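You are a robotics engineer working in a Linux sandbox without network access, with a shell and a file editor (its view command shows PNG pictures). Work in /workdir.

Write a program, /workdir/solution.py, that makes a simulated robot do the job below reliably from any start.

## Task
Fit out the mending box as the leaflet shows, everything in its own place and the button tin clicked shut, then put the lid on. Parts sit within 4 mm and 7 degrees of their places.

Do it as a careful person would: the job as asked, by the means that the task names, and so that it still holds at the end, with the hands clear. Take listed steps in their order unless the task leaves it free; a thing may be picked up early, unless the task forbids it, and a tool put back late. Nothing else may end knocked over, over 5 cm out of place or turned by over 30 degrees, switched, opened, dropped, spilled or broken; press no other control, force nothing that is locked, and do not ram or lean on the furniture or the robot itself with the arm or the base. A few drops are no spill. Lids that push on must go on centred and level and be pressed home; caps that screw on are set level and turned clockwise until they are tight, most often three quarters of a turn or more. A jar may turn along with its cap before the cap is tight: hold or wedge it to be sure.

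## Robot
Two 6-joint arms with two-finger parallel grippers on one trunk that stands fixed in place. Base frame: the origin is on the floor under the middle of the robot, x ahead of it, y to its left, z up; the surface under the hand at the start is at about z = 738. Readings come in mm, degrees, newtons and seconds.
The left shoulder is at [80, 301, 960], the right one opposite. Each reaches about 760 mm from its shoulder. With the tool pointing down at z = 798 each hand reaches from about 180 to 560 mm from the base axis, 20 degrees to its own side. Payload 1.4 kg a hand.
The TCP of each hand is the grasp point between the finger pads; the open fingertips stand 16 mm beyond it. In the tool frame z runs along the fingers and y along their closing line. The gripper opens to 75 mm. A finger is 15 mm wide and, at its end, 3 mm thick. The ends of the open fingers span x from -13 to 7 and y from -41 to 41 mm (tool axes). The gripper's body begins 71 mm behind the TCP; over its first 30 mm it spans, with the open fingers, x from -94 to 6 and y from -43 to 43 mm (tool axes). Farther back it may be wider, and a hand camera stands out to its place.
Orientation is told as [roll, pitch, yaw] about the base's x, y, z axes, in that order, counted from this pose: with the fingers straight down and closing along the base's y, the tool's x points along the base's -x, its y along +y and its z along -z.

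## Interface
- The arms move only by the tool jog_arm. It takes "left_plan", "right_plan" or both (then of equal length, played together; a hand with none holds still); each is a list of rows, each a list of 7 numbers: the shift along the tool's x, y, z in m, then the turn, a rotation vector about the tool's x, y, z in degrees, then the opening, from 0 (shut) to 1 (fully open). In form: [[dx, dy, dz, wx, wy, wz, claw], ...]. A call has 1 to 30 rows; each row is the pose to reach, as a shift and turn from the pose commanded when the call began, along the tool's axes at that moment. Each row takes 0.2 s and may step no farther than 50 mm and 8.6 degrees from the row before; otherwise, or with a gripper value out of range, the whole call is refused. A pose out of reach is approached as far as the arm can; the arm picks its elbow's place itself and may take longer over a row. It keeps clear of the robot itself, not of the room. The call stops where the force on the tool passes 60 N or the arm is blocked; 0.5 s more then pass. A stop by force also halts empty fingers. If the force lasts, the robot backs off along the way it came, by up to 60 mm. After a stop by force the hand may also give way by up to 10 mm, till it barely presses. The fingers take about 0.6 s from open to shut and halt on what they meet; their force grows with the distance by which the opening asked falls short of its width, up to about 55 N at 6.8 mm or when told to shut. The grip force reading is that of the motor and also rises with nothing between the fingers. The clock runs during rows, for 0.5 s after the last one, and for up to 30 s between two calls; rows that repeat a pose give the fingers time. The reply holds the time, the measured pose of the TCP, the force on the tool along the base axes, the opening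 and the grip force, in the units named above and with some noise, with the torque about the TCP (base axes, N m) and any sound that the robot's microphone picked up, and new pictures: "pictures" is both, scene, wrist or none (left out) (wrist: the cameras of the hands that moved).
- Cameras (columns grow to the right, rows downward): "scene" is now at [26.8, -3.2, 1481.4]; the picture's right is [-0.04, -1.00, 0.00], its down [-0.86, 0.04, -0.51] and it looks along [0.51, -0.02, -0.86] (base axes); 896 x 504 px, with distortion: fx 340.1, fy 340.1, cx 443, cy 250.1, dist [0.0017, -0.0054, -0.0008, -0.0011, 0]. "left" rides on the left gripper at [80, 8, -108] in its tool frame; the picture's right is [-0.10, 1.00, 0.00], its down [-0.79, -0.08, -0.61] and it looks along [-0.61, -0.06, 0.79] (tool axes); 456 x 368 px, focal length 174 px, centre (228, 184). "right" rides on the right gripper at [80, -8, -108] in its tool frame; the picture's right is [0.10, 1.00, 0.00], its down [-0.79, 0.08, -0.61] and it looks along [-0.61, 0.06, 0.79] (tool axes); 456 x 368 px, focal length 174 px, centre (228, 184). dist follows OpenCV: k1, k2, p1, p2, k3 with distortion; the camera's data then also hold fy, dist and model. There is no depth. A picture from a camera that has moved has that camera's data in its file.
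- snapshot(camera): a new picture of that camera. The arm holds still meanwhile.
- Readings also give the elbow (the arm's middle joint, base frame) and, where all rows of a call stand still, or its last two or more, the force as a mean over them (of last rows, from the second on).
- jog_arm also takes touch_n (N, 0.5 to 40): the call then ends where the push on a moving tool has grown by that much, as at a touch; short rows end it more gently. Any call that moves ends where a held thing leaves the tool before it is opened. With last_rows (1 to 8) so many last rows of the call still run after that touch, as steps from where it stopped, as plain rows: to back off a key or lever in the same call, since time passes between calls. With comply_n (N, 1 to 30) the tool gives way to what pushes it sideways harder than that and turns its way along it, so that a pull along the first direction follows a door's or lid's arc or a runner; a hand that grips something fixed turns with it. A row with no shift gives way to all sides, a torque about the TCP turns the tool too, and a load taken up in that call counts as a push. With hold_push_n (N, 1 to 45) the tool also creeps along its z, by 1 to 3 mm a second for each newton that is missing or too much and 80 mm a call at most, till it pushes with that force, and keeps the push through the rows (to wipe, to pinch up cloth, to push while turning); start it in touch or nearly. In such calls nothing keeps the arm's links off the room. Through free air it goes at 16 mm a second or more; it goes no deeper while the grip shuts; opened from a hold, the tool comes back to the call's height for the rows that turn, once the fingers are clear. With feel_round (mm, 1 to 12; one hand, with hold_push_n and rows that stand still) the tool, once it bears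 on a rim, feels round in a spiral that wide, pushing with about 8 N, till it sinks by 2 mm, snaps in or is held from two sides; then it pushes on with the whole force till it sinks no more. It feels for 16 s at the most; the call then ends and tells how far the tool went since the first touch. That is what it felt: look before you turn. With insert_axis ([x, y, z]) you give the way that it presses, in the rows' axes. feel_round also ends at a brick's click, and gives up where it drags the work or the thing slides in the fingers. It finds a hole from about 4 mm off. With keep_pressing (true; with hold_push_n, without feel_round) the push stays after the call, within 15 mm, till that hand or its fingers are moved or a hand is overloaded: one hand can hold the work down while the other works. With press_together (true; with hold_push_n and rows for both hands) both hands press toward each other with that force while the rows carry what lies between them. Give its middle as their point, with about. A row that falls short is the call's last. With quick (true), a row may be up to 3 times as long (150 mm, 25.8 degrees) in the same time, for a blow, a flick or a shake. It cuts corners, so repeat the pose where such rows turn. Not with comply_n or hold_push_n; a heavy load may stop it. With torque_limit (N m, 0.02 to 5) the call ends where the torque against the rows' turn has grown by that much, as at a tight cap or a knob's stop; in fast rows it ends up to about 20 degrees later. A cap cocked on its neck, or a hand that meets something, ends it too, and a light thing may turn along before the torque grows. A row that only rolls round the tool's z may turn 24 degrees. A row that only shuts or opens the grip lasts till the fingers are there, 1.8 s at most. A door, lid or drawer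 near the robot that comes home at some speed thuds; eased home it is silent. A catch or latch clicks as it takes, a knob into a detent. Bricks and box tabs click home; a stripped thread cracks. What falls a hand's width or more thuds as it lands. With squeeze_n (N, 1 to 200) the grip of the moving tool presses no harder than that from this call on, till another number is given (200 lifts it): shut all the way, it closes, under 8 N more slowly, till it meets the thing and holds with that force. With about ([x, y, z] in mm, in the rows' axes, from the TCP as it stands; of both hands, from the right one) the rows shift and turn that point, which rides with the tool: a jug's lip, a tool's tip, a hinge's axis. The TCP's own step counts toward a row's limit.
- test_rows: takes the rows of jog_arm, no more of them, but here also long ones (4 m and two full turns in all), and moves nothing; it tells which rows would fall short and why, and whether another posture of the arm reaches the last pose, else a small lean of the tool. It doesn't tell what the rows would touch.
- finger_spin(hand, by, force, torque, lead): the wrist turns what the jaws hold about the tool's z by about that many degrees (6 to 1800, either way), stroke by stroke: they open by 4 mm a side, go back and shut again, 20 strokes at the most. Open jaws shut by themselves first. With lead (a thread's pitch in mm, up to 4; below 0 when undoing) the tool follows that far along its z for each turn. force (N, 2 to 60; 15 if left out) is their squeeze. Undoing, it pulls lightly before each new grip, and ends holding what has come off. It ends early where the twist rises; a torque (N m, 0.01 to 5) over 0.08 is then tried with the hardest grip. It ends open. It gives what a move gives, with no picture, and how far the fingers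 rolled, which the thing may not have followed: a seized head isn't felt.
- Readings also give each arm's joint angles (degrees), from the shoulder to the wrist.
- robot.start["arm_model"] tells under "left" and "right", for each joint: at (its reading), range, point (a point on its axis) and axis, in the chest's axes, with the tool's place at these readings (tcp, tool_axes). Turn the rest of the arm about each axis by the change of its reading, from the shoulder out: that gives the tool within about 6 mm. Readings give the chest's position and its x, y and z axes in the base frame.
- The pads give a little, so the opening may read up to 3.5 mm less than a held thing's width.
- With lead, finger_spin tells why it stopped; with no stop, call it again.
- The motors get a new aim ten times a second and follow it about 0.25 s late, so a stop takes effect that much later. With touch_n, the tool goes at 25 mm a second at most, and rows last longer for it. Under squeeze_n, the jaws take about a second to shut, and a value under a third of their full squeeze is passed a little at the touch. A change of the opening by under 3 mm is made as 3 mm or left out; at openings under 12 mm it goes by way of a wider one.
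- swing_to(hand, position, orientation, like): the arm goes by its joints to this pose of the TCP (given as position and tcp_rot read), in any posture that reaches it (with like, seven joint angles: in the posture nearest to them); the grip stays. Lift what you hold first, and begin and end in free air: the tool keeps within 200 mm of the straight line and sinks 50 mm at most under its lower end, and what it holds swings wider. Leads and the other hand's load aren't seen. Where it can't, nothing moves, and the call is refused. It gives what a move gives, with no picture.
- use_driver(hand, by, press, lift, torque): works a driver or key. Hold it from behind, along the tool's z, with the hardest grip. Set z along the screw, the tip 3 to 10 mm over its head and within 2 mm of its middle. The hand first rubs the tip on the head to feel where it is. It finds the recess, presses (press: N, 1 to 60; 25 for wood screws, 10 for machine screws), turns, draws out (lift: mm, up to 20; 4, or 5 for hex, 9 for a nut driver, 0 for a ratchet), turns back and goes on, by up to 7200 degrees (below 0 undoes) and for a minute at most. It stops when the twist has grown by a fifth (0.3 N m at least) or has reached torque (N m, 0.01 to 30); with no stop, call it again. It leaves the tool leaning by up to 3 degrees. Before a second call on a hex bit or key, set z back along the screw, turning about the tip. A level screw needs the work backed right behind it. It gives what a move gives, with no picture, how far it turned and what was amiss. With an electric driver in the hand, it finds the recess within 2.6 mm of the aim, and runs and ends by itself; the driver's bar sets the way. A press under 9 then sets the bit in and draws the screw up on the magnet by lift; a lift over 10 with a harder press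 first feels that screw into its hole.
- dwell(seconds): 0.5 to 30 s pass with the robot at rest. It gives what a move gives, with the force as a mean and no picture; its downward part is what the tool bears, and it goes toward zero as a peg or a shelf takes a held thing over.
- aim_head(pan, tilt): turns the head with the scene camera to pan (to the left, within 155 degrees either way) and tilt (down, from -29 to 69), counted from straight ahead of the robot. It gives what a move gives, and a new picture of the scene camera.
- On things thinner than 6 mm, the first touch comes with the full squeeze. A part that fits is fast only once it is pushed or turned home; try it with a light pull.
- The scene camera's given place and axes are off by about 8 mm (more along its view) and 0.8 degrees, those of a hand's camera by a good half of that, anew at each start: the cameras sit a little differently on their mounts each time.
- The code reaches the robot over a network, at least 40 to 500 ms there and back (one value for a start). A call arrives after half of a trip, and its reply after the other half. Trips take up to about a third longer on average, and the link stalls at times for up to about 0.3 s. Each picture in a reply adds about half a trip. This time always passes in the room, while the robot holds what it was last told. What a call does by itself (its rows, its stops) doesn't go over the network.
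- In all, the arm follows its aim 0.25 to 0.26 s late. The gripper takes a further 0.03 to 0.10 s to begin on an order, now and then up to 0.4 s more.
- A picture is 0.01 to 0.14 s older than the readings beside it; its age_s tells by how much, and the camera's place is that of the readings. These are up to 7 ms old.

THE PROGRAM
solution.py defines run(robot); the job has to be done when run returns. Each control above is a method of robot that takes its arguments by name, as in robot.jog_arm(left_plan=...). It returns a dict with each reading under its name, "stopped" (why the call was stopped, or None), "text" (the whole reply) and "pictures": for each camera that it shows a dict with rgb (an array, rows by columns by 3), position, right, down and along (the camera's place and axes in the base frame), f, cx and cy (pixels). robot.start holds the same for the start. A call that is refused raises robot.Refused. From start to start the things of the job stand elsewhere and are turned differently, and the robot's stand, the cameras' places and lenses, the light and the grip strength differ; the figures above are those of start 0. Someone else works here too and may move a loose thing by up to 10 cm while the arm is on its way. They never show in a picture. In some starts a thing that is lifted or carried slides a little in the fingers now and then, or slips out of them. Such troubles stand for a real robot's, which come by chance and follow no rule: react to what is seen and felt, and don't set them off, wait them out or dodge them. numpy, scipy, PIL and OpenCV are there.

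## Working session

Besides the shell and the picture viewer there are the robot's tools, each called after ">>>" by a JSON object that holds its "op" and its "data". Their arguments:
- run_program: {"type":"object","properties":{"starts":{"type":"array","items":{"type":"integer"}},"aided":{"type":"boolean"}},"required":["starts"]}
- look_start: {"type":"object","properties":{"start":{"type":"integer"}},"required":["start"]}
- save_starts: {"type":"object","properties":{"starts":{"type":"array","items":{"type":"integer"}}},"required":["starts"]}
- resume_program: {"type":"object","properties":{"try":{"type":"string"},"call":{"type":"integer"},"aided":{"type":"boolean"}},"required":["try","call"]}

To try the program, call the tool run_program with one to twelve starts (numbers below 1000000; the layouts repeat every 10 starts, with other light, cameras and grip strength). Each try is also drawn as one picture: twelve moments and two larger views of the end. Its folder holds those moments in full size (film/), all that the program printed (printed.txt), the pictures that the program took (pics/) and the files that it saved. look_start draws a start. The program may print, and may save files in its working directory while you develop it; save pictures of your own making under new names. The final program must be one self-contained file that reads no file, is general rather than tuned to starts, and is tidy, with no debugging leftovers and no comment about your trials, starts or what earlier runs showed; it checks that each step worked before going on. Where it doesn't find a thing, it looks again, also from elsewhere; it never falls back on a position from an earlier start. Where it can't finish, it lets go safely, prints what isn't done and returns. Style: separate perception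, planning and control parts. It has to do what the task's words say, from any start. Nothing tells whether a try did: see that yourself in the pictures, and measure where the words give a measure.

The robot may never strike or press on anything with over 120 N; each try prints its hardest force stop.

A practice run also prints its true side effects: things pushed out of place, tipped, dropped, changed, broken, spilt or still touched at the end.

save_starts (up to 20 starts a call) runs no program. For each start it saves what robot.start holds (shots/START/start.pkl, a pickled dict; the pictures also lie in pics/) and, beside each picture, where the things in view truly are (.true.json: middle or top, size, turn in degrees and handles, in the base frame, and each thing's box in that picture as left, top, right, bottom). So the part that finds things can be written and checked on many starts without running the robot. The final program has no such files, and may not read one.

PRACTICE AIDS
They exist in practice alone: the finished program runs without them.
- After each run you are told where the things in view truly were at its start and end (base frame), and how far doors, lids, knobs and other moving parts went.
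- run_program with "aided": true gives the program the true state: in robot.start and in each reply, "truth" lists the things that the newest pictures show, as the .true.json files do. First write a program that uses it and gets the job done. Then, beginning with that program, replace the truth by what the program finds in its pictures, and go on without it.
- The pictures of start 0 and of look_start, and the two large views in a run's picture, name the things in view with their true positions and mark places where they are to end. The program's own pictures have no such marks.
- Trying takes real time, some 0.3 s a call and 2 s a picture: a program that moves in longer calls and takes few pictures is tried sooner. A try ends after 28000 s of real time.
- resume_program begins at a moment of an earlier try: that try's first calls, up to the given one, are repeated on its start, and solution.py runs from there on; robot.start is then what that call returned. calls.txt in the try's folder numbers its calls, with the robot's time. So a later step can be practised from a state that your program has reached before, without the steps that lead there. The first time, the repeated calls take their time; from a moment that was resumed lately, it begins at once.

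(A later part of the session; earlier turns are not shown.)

```bash
cd /workdir && cat src/c_vision.py src/c_vision2.py src/d_calibration.py
```

```text
# ======================================================================================
# Perception
# ======================================================================================

class View:
    """A picture with a pinhole camera; told is the camera's pose as given, T as estimated."""

    def __init__(self, picture, camera=None, tool_read=None):
        self.camera, self.tool_read = camera, tool_read
        self.f, self.centre = picture["f"], np.array([picture["cx"], picture["cy"]]) - 0.5
        self.rgb = np.asarray(picture["rgb"], np.float32)
        if picture.get("dist") is not None:
            K = np.array([[self.f, 0, self.centre[0]], [0, self.f, self.centre[1]], [0, 0, 1]])
            real = K.copy()
            real[1, 1] = picture.get("fy", self.f)
            maps = cv2.initUndistortRectifyMap(real, np.asarray(picture["dist"], float), None, K,
                                               self.rgb.shape[1::-1], cv2.CV_32FC1)
            self.rgb = np.clip(cv2.remap(self.rgb, *maps, cv2.INTER_CUBIC, borderMode=cv2.BORDER_REPLICATE), 0, 255)
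        self.size = np.array(self.rgb.shape[1::-1])
        self.told = np.eye(4)
        self.told[:3, :3] = Rotation.from_matrix(np.c_[picture["right"], picture["down"], picture["along"]]).as_matrix()
        self.told[:3, 3] = picture["position"]
        self.T = self.told.copy()

    @property
    def eye(self):
        return self.T[:3, 3]

    def project(self, points):
        local = (points - self.eye) @ self.T[:3, :3]
        return local[..., :2] / np.maximum(local[..., 2:], 1e-3) * self.f + self.centre

    def rays(self, pixels):
        flat = (np.asarray(pixels, float) - self.centre) / self.f
        return unit(np.concatenate([flat, np.ones_like(flat[..., :1])], -1)) @ self.T[:3, :3].T

    def on_level(self, pixels, z):
        rays = self.rays(pixels)
        return self.eye + rays * ((z - self.eye[2]) / np.minimum(rays[..., 2:], -1e-3))

    def shows(self, pixels, margin=0):
        return ((pixels > margin) & (pixels < self.size - 1 - margin)).all(-1)

    def sample(self, pixels, image=None):
        """Interpolated values of the picture, or of a map of its size, at a 2-D array of pixels."""
        return cv2.remap(self.rgb if image is None else image, np.float32(pixels), None, cv2.INTER_LINEAR,
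                         borderMode=cv2.BORDER_REPLICATE)


class Outline:
    """The visible edges of a body in a view, each with the colours expected across it."""

    ACROSS = np.arange(-3.25, 3.3, 0.5)

    def __init__(self, view, body, others):
        self.view, self.body = view, body
        scene = [body] + [b for b in others if b.name != body.name]
        points, tangents = body.edges(view.eye)
        world = body.outward(points)
        keep = np.flatnonzero(view.shows(view.project(world), 4))
        offset = world[keep] - view.eye
        distance = np.linalg.norm(offset, axis=1)
        keep = keep[trace(scene, view.eye, offset / distance[:, None])[0] > distance - 0.3]
        pixels = view.project(world[keep])
        along = unit(view.project(body.outward(points[keep] + 0.1 * tangents[keep])) - pixels)
        normals = along[:, ::-1] * [1, -1]
        rays = view.rays(pixels[:, None] + self.ACROSS[:, None] * normals[:, None])
        colours = trace(scene, view.eye, rays.reshape(-1, 3))[1].reshape(-1, len(self.ACROSS), 3)
        steps = np.diff(colours, axis=1)
        clear = np.linalg.norm(steps[:, steps.shape[1] // 2], axis=1) > 22
        self.points, self.pixels, self.normals = points[keep][clear], pixels[clear], normals[clear]
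        self.index = keep[clear]
        self.steps = ndimage.gaussian_filter1d(steps[clear], 1.7, axis=1, mode="constant")

    def __len__(self):
        return len(self.points)

    def match(self, span):
        """Scores how well the picture agrees with each edge at shifts up to span pixels across it."""
        self.shifts = np.arange(-2 * span, 2 * span + 1) / 2
        across = np.arange(-3.25 - span, 3.3 + span, 0.5)
        line = self.pixels[:, None] + across[:, None] * self.normals[:, None]
        along = (self.normals[:, ::-1] * [1, -1])[:, None]
        seen = np.diff(sum(self.view.sample(line + k * along) for k in (-0.8, 0, 0.8)) / 3, axis=1)
        count = self.steps.shape[1]
        window = np.exp(-0.5 * ((np.arange(count) - count // 2) / 4.0) ** 2)[:, None].astype(np.float32)
        slides = np.lib.stride_tricks.sliding_window_view(seen, count, axis=1)
        common = np.einsum("nsck,nkc->ns", slides, self.steps * window)
        power = np.einsum("nsck,k->ns", slides * slides, window[:, 0])
        expected = (self.steps ** 2 * window).sum((1, 2))[:, None]
        self.scores = np.maximum(common, 0) / np.sqrt(expected * (power + 0.08 * expected + 40))

    def offsets(self):
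        """How far each edge has moved across itself since the outline was taken."""
        return ((self.view.project(self.body.outward(self.points)) - self.pixels) * self.normals).sum(1)

    def best(self, near, spread):
        """Each edge's most likely shift, given that it lies about so near to a guess, and its score."""
        s = self.scores
        peaks = np.where((s[:, 1:-1] >= s[:, :-2]) & (s[:, 1:-1] > s[:, 2:]), s[:, 1:-1], 0)
        k = (peaks ** 3 / (1 + ((self.shifts[1:-1] - near[:, None]) / spread) ** 2)).argmax(1) + 1
        rows = np.arange(len(s))
        a, b, c = s[rows, k - 1], s[rows, k], s[rows, k + 1]
        return self.shifts[k] + np.clip(0.25 * (c - a) / np.maximum(2 * b - a - c, 1e-6), -0.5, 0.5), peaks[rows, k - 1]

    def agreement(self):
        """The share of the edges that the picture shows where the body now puts them."""
        now = self.offsets()
        shift, score = self.best(now, 0.7)
        return float(np.mean((score > 0.5) & (np.abs(shift - now) < 0.9)))


def fit(arrange, count, sights, spans=(5, 2), extra=None):
    """Fits models to pictures.

    arrange(x) places cameras and bodies by count numbers that are a priori standard normal.
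    sights() gives (view, body, other bodies) for all that is to be compared. extra(), if given,
    returns further residuals in units of their uncertainty. Returns x, its covariance and the outlines.
    """
    x, covariance, outlines = np.zeros(count), np.eye(count), []
    for span in spans:
        arrange(x)
        outlines = [o for o in (Outline(*sight) for sight in sights()) if len(o) >= 6]
        if not outlines:
            break

        def readings(values):
            arrange(values)
            return np.concatenate([o.offsets() for o in outlines] + [extra() if extra else []])

        for outline in outlines:
            outline.match(span)
        base = readings(x)
        J = np.array([readings(x + 1e-3 * e) - base for e in np.eye(count)]).T / 1e-3
        ends = np.cumsum([len(o) for o in outlines])
        step = np.zeros(count)
        for spread in np.geomspace(span * 0.8, 0.45, 9):
            now = base + J @ step
            wanted, weights = np.zeros(len(base)), np.ones(len(base))
            for outline, end in zip(outlines, ends):
                rows = slice(end - len(outline), end)
                wanted[rows], score = outline.best(now[rows], spread)
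                trust = np.clip((score - 0.3) / 0.5, 0, 1) ** 2 / (1 + ((wanted[rows] - now[rows]) / spread / 1.5) ** 2) ** 2
                weights[rows] = trust / (spread ** 2 * (1 + len(outline) / 150))
            covariance = np.linalg.inv(J.T @ (J * weights[:, None]) + np.eye(count))
            step = covariance @ (J.T @ (weights * (wanted - base)) - x)
        x = x + step
    arrange(x)
    return x, covariance, outlines


def search(arrange, trials, sight):
    """Of many trial values for arrange, the one whose edges fall best on those of the picture."""
    arrange(np.zeros(trials.shape[1]))
    outline = Outline(*sight)
    view, body = outline.view, outline.body
    if len(outline) < 6:
        return np.zeros(trials.shape[1])
    some = np.linspace(0, len(outline) - 1, min(len(outline), 400)).astype(int)
    drift = []
    for e in np.eye(trials.shape[1]):
        arrange(1e-3 * e)
        drift.append((view.project(body.outward(outline.points[some])) - outline.pixels[some]) / 1e-3)
    smooth = cv2.GaussianBlur(view.rgb, (0, 0), 1.2)
    slopes = [cv2.Sobel(smooth, -1, *order, scale=1 / 8) for order in ((1, 0), (0, 1))]
    strength = np.sqrt((slopes[0] ** 2 + slopes[1] ** 2).sum(2, keepdims=True) + 60)
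    expected = unit(outline.steps[some, 5:8].sum(1))
    scores = []
    for batch in np.array_split(trials, 1 + len(trials) // 1000):
        pixels = outline.pixels[some] + np.tensordot(batch, drift, 1)
        scores.append(sum(np.einsum("tnc,nc->t", view.sample(pixels, slopes[k] / strength) * view.shows(pixels)[..., None],
                                    expected * outline.normals[some, k, None]) for k in (0, 1)))
    best = trials[np.concatenate(scores).argmax()]
    arrange(best)
    return best


def grid(*ranges):
    """All combinations of steps within each (reach, step) to either side of zero."""
    axes = [np.arange(-int(reach / step), int(reach / step) + 1) * step for reach, step in ranges]
    return np.stack(np.meshgrid(*axes, indexing="ij"), -1).reshape(-1, len(axes)).astype(float)


UNLIKE = 2.3
CELL = 4.0
MAP = np.stack(np.meshgrid(np.arange(40, 960, CELL), np.arange(-900, 1000, CELL), [0.0]), -1)[:, :, 0]


def chroma(rgb):
    """Two numbers for the hue and depth of a colour, and the logarithm of its brightness."""
    total = rgb.sum(-1, keepdims=True) + 25
    return np.concatenate([rgb @ np.float32([[0.71, 0.41], [-0.71, 0.41], [0, -0.82]]) / total, np.log(total)], -1)


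def tint(rgb):
    """A colour in units of how much the look of one paint varies."""
    c = chroma(rgb)
    depth = np.linalg.norm(c[..., :2], axis=-1, keepdims=True) + 1e-6
    return np.concatenate([2.8 * c[..., :2] * np.arcsinh(depth / 0.1) / depth, 2.2 * c[..., 2:]], -1)


def unlike(gap):
    return np.minimum(np.log1p((gap * gap).sum(-1)), UNLIKE)


def pixel_grid(width, height):
    return np.stack(np.meshgrid(np.arange(width), np.arange(height)), -1)


def blurred(image, sigma):
    return cv2.GaussianBlur(np.float32(image), (0, 0), sigma)


def commonest(hues, usual):
    """The most frequent of the hues that are not far from the usual one."""
    weights = np.exp(-0.5 * ((hues - usual) ** 2).sum(1) / 0.028 ** 2)
    counts = np.histogram2d(*(hues - usual).T, 81, [(-0.1, 0.1)] * 2, weights=weights)[0]
    return usual + (np.array(np.unravel_index(blurred(counts, 3).argmax(), counts.shape)) - 40) * 0.2 / 81


def room_within(area):
    """How far each cell of an area of the map lies from its border."""
    return cv2.distanceTransform(np.uint8(area), cv2.DIST_L2, 5) * CELL


def grown(area, distance):
    return room_within(~area) <= distance if distance > 0 else room_within(area) > -distance


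def filled_hull(area):
    hull = cv2.convexHull(np.int32(np.argwhere(area)[:, ::-1]))
    return cv2.fillConvexPoly(np.zeros(area.shape, np.uint8), hull, 1) > 0


class Spotter:
    """Finds things in one view by their colours, where the backdrop does not explain the picture."""

    def __init__(self, view, backdrop, level):
        self.view, self.backdrop = view, backdrop
        shape = view.rgb.shape[:2]
        _, expected, owner = trace(backdrop, view.eye, view.rays(pixel_grid(*view.size)).reshape(-1, 3))
        grounds = np.array([body.solids[0].paint for body in backdrop] + ["table"])[owner].reshape(shape)
        colours = chroma(blurred(view.rgb, 0.7))
        strange, light, cover = np.full(shape, UNLIKE), 0.0, 1e-3
        self.bare = np.zeros(shape, bool)
        ahead = (np.abs(view.on_level(pixel_grid(*view.size), level)[..., :2] - (520, 150)) < (280, 550)).all(-1)
        for paint in ("table", "tray"):
            usual, samples = chroma(np.float32(PAINT[paint])), colours[(grounds == paint) & (ahead | (paint == "tray"))][::7]
            if len(samples) < 50:
                continue
            off = (colours[..., :2] - commonest(samples[:, :2], usual[:2])) / 0.02
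            bare = (grounds == paint) & ((off * off).sum(-1) < 2)
            for _ in range(2):
                weight, total = blurred(bare, 10) + 1e-4, blurred(bare * (colours[..., 2] - usual[2]), 10)
                brighter = colours[..., 2] - usual[2] - total / weight
                bare &= np.abs(brighter) < 0.3
            light, cover, self.bare = light + total, cover + weight, self.bare | bare
            gap = np.dstack([off, np.maximum(brighter, 0) / 0.14, np.minimum(brighter, 0) / 0.55])
            strange = np.minimum(strange, np.where(weight > 0.01, unlike(gap), UNLIKE))
        light = np.clip(blurred(light, 12) / blurred(cover, 12), -0.8, 0.4)
        self.lit = np.float32(view.rgb * np.exp(-0.8 * light)[..., None])
        built = np.where(np.isin(grounds, ("table", "tray")), UNLIKE, unlike(tint(self.lit) - tint(expected).reshape(*shape, 3)))
        built[grounds == "hand"] = 0
        self.strange = np.float32(np.minimum(strange, ndimage.minimum_filter(built, 3)))

    def mapped(self, image, level):
        pixels = self.view.project(MAP + UP * level)
        return (self.view.sample(pixels, np.float32(image)) > 0.5) & self.view.shows(pixels)

    def places(self, body, level, others, area, count):
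        """Where within an area of the table's map the body's colours gather most."""
        view = self.view
        points = MAP + UP * level
        pixels = view.project(points)
        strange = self.strange.copy()
        for other in others:
            corners = view.project(other.outward(other.corners))
            if np.abs(corners).max() < 5000:
                cv2.fillConvexPoly(strange, cv2.convexHull(np.int32(corners.round())), 0)
        seen = tint(view.sample(pixels, self.lit))
        shades = tint(np.outer((1, 0.7, 0.45), PAINT[body.paint]))
        gain = view.sample(pixels, strange) - 0.4 - np.min([unlike(seen - shade) for shade in shades], 0)
        gain = np.maximum(gain, 0) * view.shows(pixels) * grown(area, 30)
        width = 0.4 * body.reach / CELL
        gain = (blurred(gain, width) - 0.8 * blurred(gain, 2.2 * width)) * area
        places, least = [], 0.15 * max(gain.max(), 0.02)
        while len(places) < count and gain.max() > least:
            places.append(points[np.unravel_index(gain.argmax(), gain.shape)])
            gain[np.linalg.norm(points - places[-1], axis=-1) < max(0.85 * body.reach, 20)] = 0
        return places

    def matches(self, body, poses, place, others, grain):
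        """Slides the body in each pose about a place; gives (gain, share of the possible gain, pose), best first."""
        view = self.view
        distance = length(place - view.eye)
        grain = max(grain, 0.6 * distance / view.f)
        half, slide = int(body.reach * body.scale * 1.1 / grain) + 3, int(max(0.55 * body.reach, 12) / grain)
        along = unit(place - view.eye)
        right = unit(np.cross(along, view.T[:3, 1]))
        axes = np.array([right, np.cross(along, right)]) * grain
        size = 2 * (half + slide) + 1
        points = place + (pixel_grid(size, size) - half - slide) @ axes
        pixels, rays = view.project(points), unit(points - view.eye)
        seen, strange = tint(view.sample(pixels, self.lit)), view.sample(pixels, self.strange)
        depth, colour, owner = trace(others + self.backdrop, view.eye, rays.reshape(-1, 3))
        known = ((owner >= 0) & (owner < len(others))).reshape(size, size)
        explained = np.where(known, unlike(seen - tint(colour).reshape(size, size, 3)) + 0.3, UNLIKE)
        strange = np.minimum(strange, ndimage.minimum_filter(explained, 3))
        open_view = (depth.reshape(size, size) > distance - 0.6 * body.reach) & view.shows(pixels)
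        inner, gains, found = rays[slide:-slide, slide:-slide].reshape(-1, 3), {}, []

        def gain_of(colour):
            if colour not in gains:
                gain = np.float32((strange - 0.3 - unlike(seen - tint(np.float32(colour)))) * open_view)
                gains[colour] = np.lib.stride_tricks.sliding_window_view(gain, (2 * slide + 1,) * 2)
            return gains[colour]

        for T in poses:
            middle = body.at(T).centre
            T = moved(T, view.eye + along * (middle[2] - view.eye[2]) / min(along[2], -0.05) - middle)
            _, colour, owner = trace([body.at(T)], view.eye, inner)
            gap, nearest = ndimage.distance_transform_edt(owner.reshape(-1, 2 * half + 1) < 0, return_indices=True)
            rows, columns = np.nonzero(gap <= 3)
            colour = colour.reshape(-1, 2 * half + 1, 3)[tuple(nearest[:, rows, columns])]
            codes = np.round(np.log(colour) * 5)
            _, firsts, groups = np.unique(codes @ [1, 64, 4096], return_index=True, return_inverse=True)
            inside, beside, total = gap[rows, columns] == 0, gap[rows, columns] > 1, 0.0
            for group, first in enumerate(firsts):
                gain = gain_of(gains.setdefault(codes[first].tobytes(), tuple(colour[first])))
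                own, rim = inside & (groups == group), beside & (groups == group)
                total = total + gain[rows[own], columns[own]].sum(0) - 0.8 * np.maximum(gain[rows[rim], columns[rim]], 0).sum(0)
            shift = np.array(np.unravel_index(np.argmax(total), total.shape))[::-1] - slide
            middle = body.at(T).centre
            T = moved(T, view.on_level(view.project(place + shift @ axes), middle[2]) - middle)
            found.append((total.max() * grain ** 2, total.max() / max(inside.sum(), 1) / (UNLIKE - 0.3), T))
        return sorted(found, key=lambda entry: -entry[0])


def tool_read(reply, side):
    T = pose(reply[side + "_position"])
    T[:3, :3] = Rotation.from_euler("xyz", reply[side + "_tcp_rot"], degrees=True).as_matrix() * [-1, 1, -1]
    return T


class Calibration:
    """A Kalman filter for the errors of arms and cameras, with the box as its measuring mark."""

    ARM_SPREADS = {
        "base": (2.5, 2.5, 3.0, 0.3, 0.3, 0.01),
        "joints": (0.6, 0.4, 0.4, 2.2, 1.8, 2.2),
        "sag": (0.3, 0.15, 0.08),
        "play": (0.08, 0.05, 0.04, 0.06, 0.04, 0.08),
        "tool": (0.8, 0.5, 1.3, 0.3, 0.3, 0.3),
    }
    USUAL_SAG = np.array([0.4, 0.1, 0.22])
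    LAG = np.array([0.10, 0.06, 0.02, 0.03, 0.03, 0.05])
    TRUE_POSTURE = np.array([0.0, 35.0, 70.0, 75.0, 0.0, 0.0])

    def __init__(self, start):
        spreads = {"box": (200, 200, 15, 30), "scale": (0.05,), "scene": (5, 5, 9, 0.6, 0.6, 0.6)}
        spreads.update({(side, key): spread for side in SIDES for key, spread in self.ARM_SPREADS.items()})
        ends = np.cumsum([len(spread) for spread in spreads.values()])
        self.slots = {key: np.arange(end - len(spreads[key]), end) for key, end in zip(spreads, ends)}
        self.state, self.covariance = np.zeros(ends[-1]), np.diag(np.concatenate(list(spreads.values())) ** 2)
        self.state[self.slots["scale"]] = 1.0
        self.joints = {side: joints_for(side, tool_read(start, side)) for side in SIDES}
        self.sense = {side: np.zeros(6) for side in SIDES}
        self.mounts = {side: inverse(tool_read(start, side)) @ View(start["pictures"][side]).told for side in SIDES}

    def __getitem__(self, key):
        return self.state[self.slots[key]]

    @property
    def box_pose(self):
        return pose(self["box"][:3], UP * self["box"][3])

    @property
    def scale(self):
        return self["scale"][0]

    def joint_errors(self, side, joints):
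        """By how much the joints truly stand beyond their readings."""
        levers = np.subtract(*(np.sin(np.radians(np.cumsum(q[1:4]))) for q in (joints, self.TRUE_POSTURE)))
        loads = np.cumsum((levers * [0.55, 0.35, 0.1])[::-1])[::-1] / [1.0, 0.45, 0.1]
        sag = np.r_[0, (self.USUAL_SAG + self[side, "sag"]) * loads, 0, 0]
        return self[side, "joints"] + self[side, "play"] + sag - self.LAG * self.sense[side]

    def base_error(self, side):
        """The arm's misplacement as a whole; straight ahead the joints' errors hardly shift the TCP."""
        read, true = (joint_frames(side, self.TRUE_POSTURE + error)[-1][:3, 3] for error in (0, self[side, "joints"]))
        return moved(np.eye(4), self[side, "base"][:3] + read - true, self[side, "base"][3:], read)

    def true_tool(self, side, read):
        joints = joints_for(side, read)
        bent = joint_frames(side, joints + self.joint_errors(side, joints))[-1] @ inverse(joint_frames(side, joints)[-1])
        return self.base_error(side) @ bent @ read @ pose(*self[side, "tool"].reshape(2, 3))

    def reading_for(self, side, tool):
        """The reading at which the tool truly has this pose."""
        joints = joints_for(side, inverse(self.base_error(side)) @ tool @ inverse(pose(*self[side, "tool"].reshape(2, 3))))
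        return joint_frames(side, joints - self.joint_errors(side, joints - self[side, "joints"]))[-1]

    def camera_pose(self, view):
        if view.camera == "scene":
            return view.told @ pose(*self["scene"].reshape(2, 3))
        return self.true_tool(view.camera, view.tool_read) @ self.mounts[view.camera]

    def travelled(self, side, read):
        """Follows the arm: each joint lags against its last turn, and its other play is forgotten as it turns."""
        turns = joints_for(side, read) - self.joints[side]
        self.joints[side] = self.joints[side] + turns
        self.sense[side] = np.clip(self.sense[side] + turns / 0.12, -1, 1)
        slots = self.slots[side, "play"]
        kept = np.exp(-np.abs(turns).max() / 25) * (0.8 + 0.2 * np.exp(-np.abs(turns) / 0.3))
        self.state[slots] *= kept
        self.covariance[slots] *= kept[:, None]
        self.covariance[:, slots] *= kept
        self.covariance[slots, slots] += (1 - kept ** 2) * np.square(self.ARM_SPREADS["play"])

    def box_may_have_moved(self, distance):
        slots = self.slots["box"]
        self.covariance[slots, slots] += np.square([distance, distance, 0, distance / 2.5])

    def learn(self, view, box, noise):
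        """Takes in a view that was fitted to the box; noise is the covariance of the camera's fitted pose."""
        seen = inverse(box.T) @ view.T

        def misfit(state):
            self.state = state
            scaled = seen.copy()
            scaled[:3, 3] *= self.scale / box.scale
            return difference(self.box_pose @ scaled, self.camera_pose(view))

        before = state = self.state.copy()
        for _ in range(2):
            base = misfit(state)
            J = np.array([misfit(state + 1e-4 * e) - base for e in np.eye(len(state))]).T / 1e-4
            news = J @ (state - before) - base
            weight = np.linalg.inv(J @ self.covariance @ J.T + noise)
            gain = self.covariance @ J.T @ weight
            state = before + gain @ news
        self.state, self.covariance = state, self.covariance - gain @ J @ self.covariance
        return news @ weight @ news
```

```bash
cd /workdir && cat dev/dv.py dev/shapes.py dev/det1.py dev/cal1.py dev/kin0.py dev/ex2.py; sed -n 1,45p dev/boxfit.py
```

```text
import sys,glob,pickle,time,json,os
os.environ['OMP_NUM_THREADS']=os.environ['OPENBLAS_NUM_THREADS']='1'
sys.path.insert(0,'/workdir/dev')
from mont import mont
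for f in sorted(glob.glob('/workdir/src/[a-z]_*.py')): exec(compile(open(f).read(),f,'exec'),globals())
np.set_printoptions(suppress=True,linewidth=200,precision=2)
def render(view,bodies,s=1):
    W,H=view.size*s
    g=np.stack(np.meshgrid((np.arange(W)+.5)/s-.5,(np.arange(H)+.5)/s-.5),-1)
    return np.clip(trace(bodies,view.eye,view.rays(g).reshape(-1,3))[1],0,255).reshape(H,W,3).astype(np.uint8)
def overlay(view,bodies,s=3,box=None,others=(),gain=1.0,col=(0,255,255)):
    x0,y0,x1,y1=box if box is not None else (0,0,*view.size)
    M=np.array([[s,0,-x0*s+(s-1)/2],[0,s,-y0*s+(s-1)/2]],float)
    im=cv2.warpAffine(np.clip(view.rgb*gain,0,255).astype(np.uint8),M,(int((x1-x0)*s),int((y1-y0)*s)),flags=cv2.INTER_CUBIC)
    for b in bodies:
        P,Tn=b.edges(view.eye);w=b.outward(P);d=np.linalg.norm(w-view.eye,axis=1)
        k=(trace(list(bodies)+list(others),view.eye,unit(w-view.eye))[0]>d-.3)&view.shows(view.project(w))
        for p,q in zip(view.project(b.outward(P[k]-.6*Tn[k])),view.project(b.outward(P[k]+.6*Tn[k]))):
            cv2.line(im,tuple(np.int32((M@[*p,1])*16).tolist()),tuple(np.int32((M@[*q,1])*16).tolist()),col,1,cv2.LINE_AA,4)
    return im
def around(view,P,r):
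    c=view.project(np.asarray(P,float));return (c[0]-r,c[1]-r,c[0]+r,c[1]+r)
def tcp(o,side):
    T=np.eye(4);T[:3,:3]=Rotation.from_euler('xyz',o[side+'_tcp_rot'],degrees=True).as_matrix()@np.diag([-1.,1,-1]);T[:3,3]=o[side+'_position'];return T
_L={}
def getlog(s):
    if s not in _L: _L.clear();_L[s]=pickle.load(open(f'/workdir/runs/004_start{s}/log.pkl' if s<10 else '/workdir/runs/003_start3/log.pkl','rb'))
    return _L[s]
def getview(s,i):
    global CAL
    if 'CAL' not in globals(): CAL=pickle.load(open('/workdir/dev/cal1.pkl','rb'))
    o=getlog(s)[i];(c,p),=o['pictures'].items();v=View(p,c);T,B,sc=CAL[s]['T'][i];T=inverse(B)@T;T[:3,3]*=CAL[s]['scale']/sc;v.T=CAL[s]['box']@T;v.scale=CAL[s]['scale'];v.table=CAL[s]['box'][2,3]
    v.hand=[Body('hand',finger_solids(o[c+'_grip_width'])+palm_solids(75),v.T@inverse(CAL[s]['mounts'][c]))] if c!='scene' else [];return v
def patch(view,P,size=80,n=240,gain=1.15):
    "upright virtual view"
    z=unit(P-view.eye);x=unit(np.cross(z,UP));d=length(P-view.eye)
    w=View(dict(f=n*d/size,cx=n/2,cy=n/2,rgb=np.zeros((n,n,3)),right=x,down=np.cross(z,x),along=z,position=view.eye))
    g=np.stack(np.meshgrid(np.arange(n),np.arange(n)),-1)
    w.rgb=np.clip(cv2.remap(view.rgb,np.float32(view.project(view.eye+w.rays(g)*d)),None,cv2.INTER_CUBIC)*gain,0,255);return w
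def truth(s,upto=45):
    T={}
    for o in getlog(s)[:upto]:
        for t in o.get('truth',[]): T[t['name']]=t
    return T
def turned(profile,paint,bore=0): return [Round((a[0],b[0]),(a[1],b[1]),paint,bore) for a,b in zip(profile,profile[1:])]
def arc(z,r,h,angles): return [(z+h*np.sin(a),r*np.cos(a)) for a in np.radians(angles)]
def G(p): return type('P',(),p)
def reel(p,c='green'):
    g=G(p);return [Round((0,g.f),g.r,'beech',g.b),Round((g.f,g.h-g.f),g.t,c),Round((g.h-g.f,g.h),g.r,'beech',g.b),Round((.3,g.h-.3),g.b,'hole')]
def case(p,c='green'):
    g=G(p);return [Round((0,g.c),g.r,c)]+turned([(g.c,g.rc),(g.d,g.rc),(g.h,g.rt)],'white')
def thimble(p,c='gold'):
    g=G(p);return [Round((0,g.f),g.r,c,g.b)]+turned([(g.f,g.r1),(g.d,g.r2),(g.h,g.r3)],c)+[Round((.3,g.f),g.b,'hole')]
def cushion(p,c=0):
    g=G(p);return [Round((0,g.f),(g.r0,g.r1),'oak')]+turned(arc(g.z,g.r,g.h,[-35,-12,12,35,58,80]),'crimson')
def tin(p,c=0):
    g=G(p);return [Round((0,g.h),g.r,'tin',g.b),Round((0,g.h-g.d),g.b,'buttons')]
def tinlid(p,c=0):
    g=G(p);return turned([(0,g.r),(g.d,g.r),(g.h,g.r1)],'silver')
def mushroom(p,c=0):
    g=G(p);return [Round((0,g.z-5),g.s,'oak')]+turned(arc(g.z,g.r,g.h,[-35,-12,12,35,58,80]),'orange')
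def tape(p,c=0):
    g=G(p);u=ring(24)[:,:2]@[[.9914,.1305],[-.1305,.9914]];u=u/((np.abs(u)**g.n).sum(1)**(1/g.n))[:,None]
    return [Hull([(x*g.a,y*g.b,z) for x,y in u for z in(0,g.t)],'pink'),Round((-.2,g.t+.2),g.r,'white')]
def lid(p,c=0):
    g=G(p);return frame_solids((145-g.w,95-g.w),(145,95),(0,g.z1),'walnut')+frame_solids((g.ix,g.iy),(145,95),(g.z1,g.z2),'walnut')+[block((-g.ix,g.ix),(-g.bar,g.bar),(g.z1,g.z2),'walnut'),block((-g.hx,g.hx),(-g.hy,g.hy),(g.z2,g.h),'beech')]
def longdiv(p,c=0):
    g=G(p);return [block((-g.l,g.l),(-g.t,g.t),(0,g.n),'ply')]+[block(x,(-g.t,g.t),(g.n,g.h),'ply') for x in((-g.l,-g.x-g.w),(-g.x+g.w,g.x-g.w),(g.x+g.w,g.l))]
def shortdiv(p,c=0):
    g=G(p);return [block((-g.l,g.l),(-g.t,g.t),(g.n,g.h),'ply')]+[block(x,(-g.t,g.t),(0,g.n),'ply') for x in((-g.l,g.x-g.w),(g.x+g.w,g.l))]
def tray(p,c=0):
    g=G(p);return [block((-g.a+g.w,g.a-g.w),(-g.b+g.w,g.b-g.w),(0,6),'tray')]+frame_solids((g.a-g.w,g.b-g.w),(g.a,g.b),(0,g.h),'tray')
def peg(p,c=0): g=G(p);return [Round((0,g.h),g.r,'beech')]
def stand(p,c=0): g=G(p);return [Round((0,g.h),g.r,'beech',g.b)]
PAR=dict(reel=dict(f=3,r=13,b=4.5,t=12.4,h=52),case=dict(c=44,r=7.5,rc=8,d=58,h=63,rt=6),thimble=dict(f=2,r=9.8,b=7,r1=9.3,d=20,r2=8.2,h=22,r3=6.5),
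 cushion=dict(f=16,r0=23,r1=24,z=28,r=26.2,h=24),tin=dict(h=40,r=22,b=20,d=2),tinlid=dict(r=24,d=10,h=12,r1=22.5),mushroom=dict(z=50,s=9,r=21,h=15),
 tape=dict(a=25,b=25,t=19,n=3.5,r=10),lid=dict(w=5,z1=38,z2=44,ix=131,iy=81,bar=9,hx=38,hy=6.5,h=65),longdiv=dict(l=134.3,t=2,n=21,h=42,x=45,w=3.5),shortdiv=dict(l=84.3,t=2,n=21,h=42,x=20,w=3.5),
 tray=dict(a=160,b=139,w=4,h=10),peg=dict(h=20,r=5.4),stand=dict(h=12,r=11.5,b=9))
if os.path.exists('/workdir/dev/par.json'): PAR.update(json.load(open('/workdir/dev/par.json')))
exec(open('/workdir/dev/dv.py').read());exec(open('/workdir/dev/shapes.py').read())
K={'box':(box_solids(),[(0,360)],7,'lining'),'tray1':(tray(PAR['tray']),[(0,180)],9,'tray'),'mending box lid':(lid(PAR['lid']),[(0,180)],5,'walnut'),'tray2':(tray(PAR['tray']),[(0,180)],9,'tray'),
 'long divider':(longdiv(PAR['longdiv']),[(0,180)],2.5,'ply'),'short1':(shortdiv(PAR['shortdiv']),[(0,180)],2.5,'ply'),'short2':(shortdiv(PAR['shortdiv']),[(0,180)],2.5,'ply'),
 'pin cushion':(cushion(PAR['cushion']),[(0,0),(90,360)],2,'crimson'),'tin':(tin(PAR['tin']),[(0,0),(90,360)],2,'tin'),'tape':(tape(PAR['tape']),[(0,90),(90,180)],2,'pink'),'mushroom':(mushroom(PAR['mushroom']),[(0,0),(75,360)],2,'orange'),'tinlid':(tinlid(PAR['tinlid']),[(0,0)],2,'silver')}
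for c in 'blue red yellow green black white'.split(): K[c+' thread reel']=(reel(PAR['reel'],c),[(0,0),(90,180)],1.8,c)
for c in ('purple','green'): K[c+' needle case']=(case(PAR['case'],c),[(0,0),(90,360)],1.8,c)
for c in ('gold','silver'): K[c+' thimble']=(thimble(PAR['thimble'],c),[(0,0),(94,360),(180,0)],1.3,c)
for k in '12': K['stand'+k]=(stand(PAR['stand']),[(0,0)],1.3,'beech')
for k in '12': K['peg'+k]=(peg(PAR['peg']),[(0,0)],1.3,'beech')
PLAT=Body('platform',[block((-300,152),(-400,400),(800,894),'hand')],np.eye(4))
def detect(v,names,W,table,scale,log=print):
    sp=Spotter(v,[PLAT],table);bare=grown(grown(sp.mapped(sp.bare,table),-14),14);lab,_=ndimage.label(bare);cnt=np.bincount(lab.ravel());cnt[0]=0
    area=top=filled_hull(cnt[lab]>.12*cnt.max())
    for n in names:
        t=time.time();sol,rests,grain,paint=K[n];b0=Body(n,sol,np.eye(4),scale);b0.paint=paint
        big=[w for w in W.values() if w.reach>150 and w.name!=n];small=[w for w in W.values() if w.reach<=150 and w.name!=n]
        if sp is None: sp=Spotter(v,big+[PLAT]+v.hand,table)
        if n=='long divider':
            area=grown(top,12)&~grown(grown(grown(sp.mapped(sp.strange>1.3,table),6),-56),56)
        def ground(P): return table+(6 if b0.reach<200 and n!='box' and any((abs(w.inward(P)[:2])<w.corners.max(0)[:2]).all() for w in W.values() if 'tray' in w.name) else 0)
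        R=[]
        for P in sp.places(b0,table+b0.middle[2]+3,small,grown(area,-60) if b0.reach>150 else area,5):
            poses=[spin(y)@pose(turn=(tl,0,0)) for tl,per in rests for y in np.linspace(0,per,max(1,int(per/np.degrees(3*grain/b0.reach))),endpoint=False)]
            poses=[raised(T,ground(P)-b0.at(T).foot) for T in poses]
            R.append(sp.matches(b0,poses,P,small,grain)[0])
        R.sort(key=lambda r:-r[0]);F=[]
        for r in R[:4]:
            if r[0]<.4*R[0][0] or r[0]<=0: break
            T0=r[2];b=b0.at(T0);c=b.centre
            def arr(x): b.T=moved(T0,x[:3]*[2*grain,2*grain,1],(0,0,x[3]*np.degrees(2*grain/b.reach)),c)
            x,C,O=fit(arr,4,lambda:[(v,b,big+small+[PLAT]+v.hand)],(7,5,3,2) if b.reach>80 else (3,2))
            b.q=r[1];b.ag=O[0].agreement() if O else 0;b.sc=r[0]*(b.ag+.1);F.append(b)
        F.sort(key=lambda b:-b.sc)
        if not F: continue
        b=F[0];b.second=max([f.sc/b.sc for f in F if length(f.centre-b.centre)>15]+[0]);b.dt=time.time()-t
        W[n]=b
        if b.reach>150: sp=None
    return area
if __name__=='__main__':
  ims=[];ALL={}
  for s in map(int,sys.argv[1]):
    v=getview(s,5);W={};area=detect(v,K,W,v.table,v.scale);T=truth(s,6);out=[]
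    for n,b in W.items():
        e=length((b.centre-T[n]['centre'])[:2]) if n in T else -1
        out.append(f"{n.replace('thread ','').replace('needle ','')}:{b.q:.2f}/{b.ag:.2f}/{b.second:.1f}"+(f" ERR{e:.0f}" if e>7 else ''))
    print(s,round(sum(b.dt for b in W.values())),' '.join(out),flush=True);ALL[s]={n:b.T for n,b in W.items()}
    e=v.project(MAP[area&~grown(area,-5)]+UP*v.table);e=np.int32(e[v.shows(e)]);v.rgb[e[:,1],e[:,0]]=(255,0,255)
    c=v.project(W['box'].centre);ims.append(overlay(v,list(W.values()),3.2,(c[0]-290,c[1]-90,c[0]+230,c[1]+80),gain=1.2))
    pickle.dump(ALL[s],open(f'dev/det1_{s}.pkl','wb'))
  mont(ims,1,f'v/a{sys.argv[1][0]}.png')
exec(open('/workdir/dev/dv.py').read())
OUT={}
BS=box_solids()
for s in list(range(10))+[33]:
    log=pickle.load(open(f'runs/004_start{s}/log.pkl' if s<10 else 'runs/003_start3/log.pkl','rb'))
    tr={t['name']:t for t in pickle.load(open(f'runs/004_start{s%10}/log.pkl','rb'))[5]['truth']};b=tr['mending box']
    cal=Calibration(log[0]);cal.state[:4]=[b['centre'][0],b['centre'][1],740,b['yaw']];cal.state[4]=b['size'][0]/290+.005
    fing=Body('f',finger_solids(75),np.eye(4));palm=Body('p',palm_solids(75),np.eye(4))
    for c in SIDES:
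        L=[o for o in log[:45] if c in o.get('pictures',{}) and o[c+'_grip_width']>74][:5]
        v=View(L[0]['pictures'][c]);v.rgb=np.mean([o['pictures'][c]['rgb'] for o in L],0).astype(np.float32);M=cal.mounts[c]
        def arr(x): v.T=moved(M,x)
        b0=search(arr,grid(*[(9,1)]*3),(v,fing,[palm]))
        def arr(x): v.T=moved(M,b0+x[:3]*3,x[3:]*.3)
        fit(arr,6,lambda:[(v,fing,[palm])],(6,4,2));cal.mounts[c]=v.T
    last={c:tool_read(log[0],c) for c in SIDES};chi=[];err=[]
    V={};OB={}
    for i,o in enumerate(log[:46]):
        for c in SIDES:
            [cal.travelled(c,between(last[c],tool_read(o,c),f)) for f in(.5,.8,.93,1)];last[c]=tool_read(o,c)
        for c,p in o.get('pictures',{}).items() if i else ():
            v=View(p,c,tool_read(o,c) if c!='scene' else None);v.T=T0=cal.camera_pose(v);V[i]=(T0,cal.box_pose,cal.scale);box=Body('box',BS,cal.box_pose,cal.scale)
            if s<10 and c!='scene' and o.get('tag')!='box' or s>10 and i not in(3,5,6,12,13,14,15,16,17,18,26,27,28,29,36): continue
            hand=Body('hand',finger_solids(o[c+'_grip_width'])+palm_solids(75)) if c!='scene' else None
            oth=lambda:[hand.at(v.T@inverse(cal.mounts[c]))] if hand else []
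            W=carry(v.tool_read,(-44,0,-100)) if hand else v.eye.copy()
            def arr(x): v.T=moved(T0,(0,0,0),x,W)
            search(arr,grid(*[(7,.7) if hand else (2,.25)]*3),(v,box,oth()));T1=v.T
            def arr(x): v.T=moved(T1,x[:3]*10,x[3:]*3)
            x,C,O=fit(arr,6,lambda:[(v,box,oth())],(8,6,4,2))
            S=np.array([10]*3+[3]*3);N=C*S*S[:,None]*.6+np.diag([.05]*3+[.01]*3)**2
            if hand: err.append(difference(v.T@inverse(cal.mounts[c]),T0@inverse(cal.mounts[c])))
            chi.append(cal.learn(v,box,N));V[i]=(cal.camera_pose(v),cal.box_pose,cal.scale);OB[i]=(c,v.told,v.T,box.T,box.scale,N)
    print(s,'box err',cal['box']-[*b['centre'][:2],b['foot_top_z'][0],b['yaw']],'size',round(cal.scale*290,1),b['size'][0],end='')
    print('   ',np.mean(chi),np.median(np.linalg.norm(np.array(err)[:,:3],axis=1)))
    OUT[s]=dict(box=cal.box_pose,scale=cal.scale,T=V,OB=OB,b=b,reads=[{c:tool_read(o,c) for c in SIDES} for o in log[:46]],start=log[0],mounts=cal.mounts)
pickle.dump(OUT,open('dev/cal1.pkl','wb'))
import numpy as np, time, pickle, os
from scipy.spatial.transform import Rotation as Rot
R0=np.diag([-1.,1,-1])
def rpy2R(r): return Rot.from_euler('xyz',r,degrees=True).as_matrix()@R0
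def R2rpy(R): return Rot.from_matrix(R@R0).as_euler('xyz',degrees=True)
def rv(v): return Rot.from_rotvec(np.radians(v)).as_matrix()
def toolR(az,tilt,roll=0):
    return rv([0,0,az])@rv([0,-tilt,0])@rv([0,0,roll])@R0
def ik(side,p,R):
    s=1 if side=='left' else -1
    W=np.array(p)-166.4*R[:,2]-44*R[:,0]-np.array([60,300*s,960.])
    az=np.arctan2(W[1],W[0]); e=np.array([np.cos(az),np.sin(az),0]); n=np.array([-e[1],e[0],0])
    z=R[:,2]; a5=np.arctan2(z@e,z[2])%(2*np.pi); b=np.arcsin(np.clip(z@n,-1,1))
    r=W@e-20-73.9*np.sin(a5); h=W[2]-73.9*np.cos(a5)
    d=np.hypot(r,h); c=(d*d-264**2-252.24**2)/(2*264*252.24)
    if abs(c)>1: return None
    el=np.arccos(c); j2=np.arctan2(r,h)-np.arctan2(252.24*np.sin(el),264+252.24*c)
    j4=el+np.radians(13.76); j5=a5-j2-j4
    x0=e*np.cos(a5)-np.array([0,0,np.sin(a5)])
    j7=np.arctan2(np.cross(x0,R[:,0])@z,x0@R[:,0])
    return np.degrees([-s*az,j2,0,j4,j5,np.pi/2+s*b,-s*j7])
LO=np.array([-148,-88,-1,2,-88,2,-118]);HI=np.array([173,118,1,175,88,178,118])
def ok(side,p,R):
    q=ik(side,p,R); return q is not None and (q>LO).all() and (q<HI).all()
class Arm:
    def __init__(s,robot,side,log):
        s.r=robot;s.side=side;s.log=log
        s.p=np.array(robot.start[side+'_position']);s.R=rpy2R(robot.start[side+'_tcp_rot'])
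    def go(s,p,R,pic=None,step=40,astep=8,hold=0,tag='',**kw):
        p=np.array(p,float)
        while True:
            d=s.R.T@(p-s.p); w=np.degrees(Rot.from_matrix(s.R.T@R).as_rotvec())
            n=int(max(1,np.ceil(np.linalg.norm(d)/step),np.ceil(np.linalg.norm(w)/astep)))
            m=min(n,30-hold)
            rows=[[*(d*k/n/1000),*(w*k/n),s.claw] for k in range(1,m+1)]
            rows+=[rows[-1]]*hold
            a={s.side+'_plan':[[float(x) for x in r] for r in rows]}
            if pic and m==n:a['pictures']=pic
            t=time.time(); o=s.r.jog_arm(**a,**kw)
            s.p=s.p+s.R@d*m/n; s.R=s.R@rv(w*m/n)
            s.note(o,tag,time.time()-t)
            if m==n: return o
    claw=1.0
    def note(s,o,tag,dt=0):
        o['cmd']=(s.side,s.p.copy(),s.R.copy(),s.claw);o['tag']=tag;s.log.append(o)
        e=np.array(o[s.side+'_position'])-s.p; er=np.degrees(Rot.from_matrix(rpy2R(o[s.side+'_tcp_rot'])@s.R.T).as_rotvec())
        print(len(s.log)-1,tag,s.side[0],'t',o['t'],'real %.1f'%dt,'cmd',s.p.round(),'err',e.round(1),er.round(1),'F',o[s.side+'_contact_force'],'w',o[s.side+'_grip_width'],o['stopped'])
def viewpose(side,P,daz=0,extra=0,h=75,back=15):
    s=1 if side=='left' else -1
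    az=np.degrees(np.arctan2(P[1]-300*s,P[0]-60))
    for pull in range(0,200,20):
      for t in range(0,41,5):
        R=toolR(az,t+extra,daz); p=np.array(P,float)+[0,0,h+(t+extra)*.7]+R[:,0]*[back,back,0]-pull*np.array([np.cos(np.radians(az)),np.sin(np.radians(az)),0])
        q=ik(side,p,R)
        if ok(side,p,R) and q[3]>30: return p,R
def run(robot):
    log=[robot.start]
    L=Arm(robot,'left',log);R=Arm(robot,'right',log)
    try:
        L.go([100,600,1000],toolR(82,0))
        R.go([100,-600,1000],toolR(-82,0))
        for pan,tilt in [(30,56),(-15,56),(5,56)]:
            o=robot.aim_head(pan=pan,tilt=tilt);log.append(o)
        T={t['name']:t for t in o['truth']}
        b=T['mending box'];z=b['foot_top_z'][0]+50;Rb=rv([0,0,b['yaw']]);c=np.array([*b['centre'][:2],z])
        at=lambda n:np.array([*T[n]['centre'][:2],z])
        R.go([300,-300,950],toolR(0,0))
        R.go(*viewpose('right',at('mending box lid'),h=90),pic='wrist',tag='lid')
        R.claw=.3
        R.go(*viewpose('right',at('long divider'),-15,h=60),pic='wrist',tag='div')
        R.claw=1
        for A,side in((R,'right'),(L,'left')):
            s=1 if side=='left' else -1
            for dx,dy,daz,ex,h in[(-60,70,0,0,110),(0,60,70*s,0,40),(0,0,30*s,0,40),(40,-60,0,10,40),(-30,-50,-40*s,0,40),(0,50,-80*s,0,40),(0,50,0,25,40)]:
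                A.go(*viewpose(side,c+[dx,dy*s,0],daz,ex,h),pic='wrist',tag='box')
            p0,R0_=viewpose(side,c+[0,50*s,0],0,5,40)
            for d in([0,0,0],[-8,0,0],[0,0,0],[0,8,0],[0,0,0],[0,0,8],[0,0,0]): A.go(p0+d,R0_,pic='wrist',tag='box')
            if A is R:
                R.go([300,-300,950],toolR(0,0));L.go([300,300,950],toolR(0,0))
        for n in('gold thimble','white thread reel','blue thread reel','pin cushion','green needle case','silver thimble'):
            P=at(n);P[0]=max(P[0],300)
            L.go(*viewpose('left',P,0,0,55),pic='wrist',tag=n)
        L.go([300,300,950],toolR(0,0))
        if b['size'][0]==293:
            R.go([330,-120,1030],toolR(70,45),pic='wrist')
            for cl in(1,0):
              L.claw=cl
              for roll in(-110,-70,-30,10,50,100)[::1 if cl else -1]:
                L.go([380,20,960]+toolR(-45,10,roll)[:,0]*44,toolR(-45,10,roll),tag='hand',pic='both');o=robot.snapshot(camera='right');log[-1]['pictures'].update(o['pictures'])
            L.go([300,300,950],toolR(0,0))
            for p,t in[([575,30,1075],58),([530,-60,1075],52),([520,-150,1075],50),([520,-150,975],45),([560,-60,975],45),([590,30,975],45)]:
                if ok('right',p,toolR(-5,t)): R.go(p,toolR(-5,t),pic='wrist',tag='leaf')
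    finally:
        pickle.dump(log,open('log.pkl','wb'))
exec(open('/workdir/dev/dv.py').read())
P0=dict(ix=137,iy=87,lx=140,ly=90,sh=54,top=58,fl=14,s1=21,s2=68.5,s3=111.5,sy=53,st=49,sr=3,dr=11,p1=70.5,p2=110.5,py=-3.7,pt=62,pr=5.5,pdr=11,nx=20,ny=-3.6,nt=33,nr=11.5,nb=9,
 mx=91,my=-11.4,mt=34,mr=12,mb=9.5,ty=-55,tt=25,tr=25.5,tb=23,cx=-89,cy=-55,ct=28,cr=27,cb=24.5,fx=90.5,fy=-58.5,fw=31,fd=14.5,ft=27,fth=4,rx=45.5,ry=20,rt=58,rg=4,rw=2,rd=7)
def boxsolids(p):
    g=type('P',(),p);S=[block((-g.ix,g.ix),(-g.iy,g.iy),(0,g.fl),'lining')]
    for s in(-1,1):
        S+=[block((s*g.ix,s*145),(-95,95),(0,g.sh),'walnut'),block((-145,145),(s*g.iy,s*95),(0,g.sh),'walnut'),
            block((s*g.ix,s*g.lx),(-g.ly,g.ly),(g.sh,g.top),'walnut'),block((-g.lx,g.lx),(s*g.iy,s*g.ly),(g.sh,g.top),'walnut')]
        for k in(-1,1):
            S.append(block((s*g.ix,s*(g.ix-g.rd)),(g.ry+k*g.rg,g.ry+k*(g.rg+g.rw)),(g.fl,g.rt),'walnut'))
            for x in(-g.rx,g.rx): S.append(block((x+k*g.rg,x+k*(g.rg+g.rw)),(s*g.iy,s*(g.iy-g.rd)),(g.fl,g.rt),'walnut'))
        S+=[block((g.fx-g.fw,g.fx+g.fw),(g.fy+s*g.fd,g.fy+s*(g.fd-g.fth)),(g.fl,g.ft),'beech'),block((g.fx+s*g.fw,g.fx+s*(g.fw-g.fth)),(g.fy-g.fd,g.fy+g.fd),(g.fl,g.ft),'beech')]
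    for x,c in zip((-g.s3,-g.s2,-g.s1,g.s1,g.s2,g.s3),'white yellow red green blue black'.split()):
        S+=[Round((g.fl,g.fl+.3),g.dr,c,at=(x,g.sy)),Round((g.fl,g.st),g.sr,'beech',at=(x,g.sy))]
    for x,c in((-g.p2,'gold'),(-g.p1,'grey')):
        S+=[Round((g.fl,g.fl+.3),g.pdr,c,at=(x,g.py)),Round((g.fl,g.pt),g.pr,'beech',at=(x,g.py))]
    S+=[Round((g.fl,g.nt),g.nr,'green',g.nb,(-g.nx,g.ny)),Round((g.fl,g.nt),g.nr,'purple',g.nb,(g.nx,g.ny)),Round((g.fl,g.mt),g.mr,'beech',g.mb,(g.mx,g.my)),
        Round((g.fl,g.tt),g.tr,'beech',g.tb,(0,g.ty)),Round((g.fl,g.ct),g.cr,'beech',g.cb,(g.cx,g.cy))]
    return S
def tcp(o,side):
    T=np.eye(4);T[:3,:3]=Rotation.from_euler('xyz',o[side+'_tcp_rot'],degrees=True).as_matrix()@np.diag([-1.,1,-1]);T[:3,3]=o[side+'_position'];return T
def crude_hand(w):
    S=[block((-94,12),(-60,60),(-110,-62),'hand')]
    for s in(-1,1): S.append(Hull([(x,s*(w/2+y),z) for x,y,z in[(10,-3,18),(10,6,18),(-8,-3,18),(-8,6,18),(-12,-3,-70),(-12,32,-70),(-80,-3,-70),(-80,32,-70),(-10,32,-45)]],'hand'))
    return S
def multi(views,make,P0,sig,T,scale,others,spans,fixcam=False,freepose=True):
    keys=list(P0);body=Body('b',make(P0),T,scale);T0=[v.T.copy() for v in views];p=np.array([P0[k] for k in keys],float);sg=np.array([sig.get(k,sig['*']) for k in keys]);p0=p.copy()
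    nv=len(views);n=len(p);xs=np.zeros((nv+1,6));ps=np.array([10,10,10,3,3,3.])
    for span in spans:
        body=Body('b',make(dict(zip(keys,p))),body.T,scale);var=[Body('b',make(dict(zip(keys,p+1e-5*e))),body.T,scale) for e in np.eye(n)]
        O=[];Js=[]
        for i,v in enumerate(views):
            o=Outline(v,body,others(v))
            if len(o)<8: continue
            o.match(span);J=np.zeros((len(o),n+6*nv+6))
            for k,b in enumerate(var):
                Q=b.edges(v.eye)[0]
                if len(Q)>o.index.max():
                    d=((v.project(b.outward(Q[o.index]))-o.pixels)*o.normals).sum(1)/1e-5;J[:,k]=np.where(abs(d)<30,d,0)
            Tv=v.T;Tb=body.T
            for k,e in enumerate(np.eye(6)*1e-4):
                if not fixcam: v.T=moved(Tv,e[:3],e[3:]);J[:,n+6*i+k]=o.offsets()/1e-4;v.T=Tv
                if freepose: body.T=moved(Tb,e[:3],e[3:]);J[:,n+6*nv+k]=o.offsets()/1e-4*(k in(0,1,5) or freepose=='all');body.T=Tb
            O.append(o);Js.append(J)
        J=np.vstack(Js);st=np.zeros(J.shape[1]);pri=np.r_[1/sg**2,np.tile(1/ps**2,nv+1)];cur=np.r_[p-p0,xs.ravel()]
```

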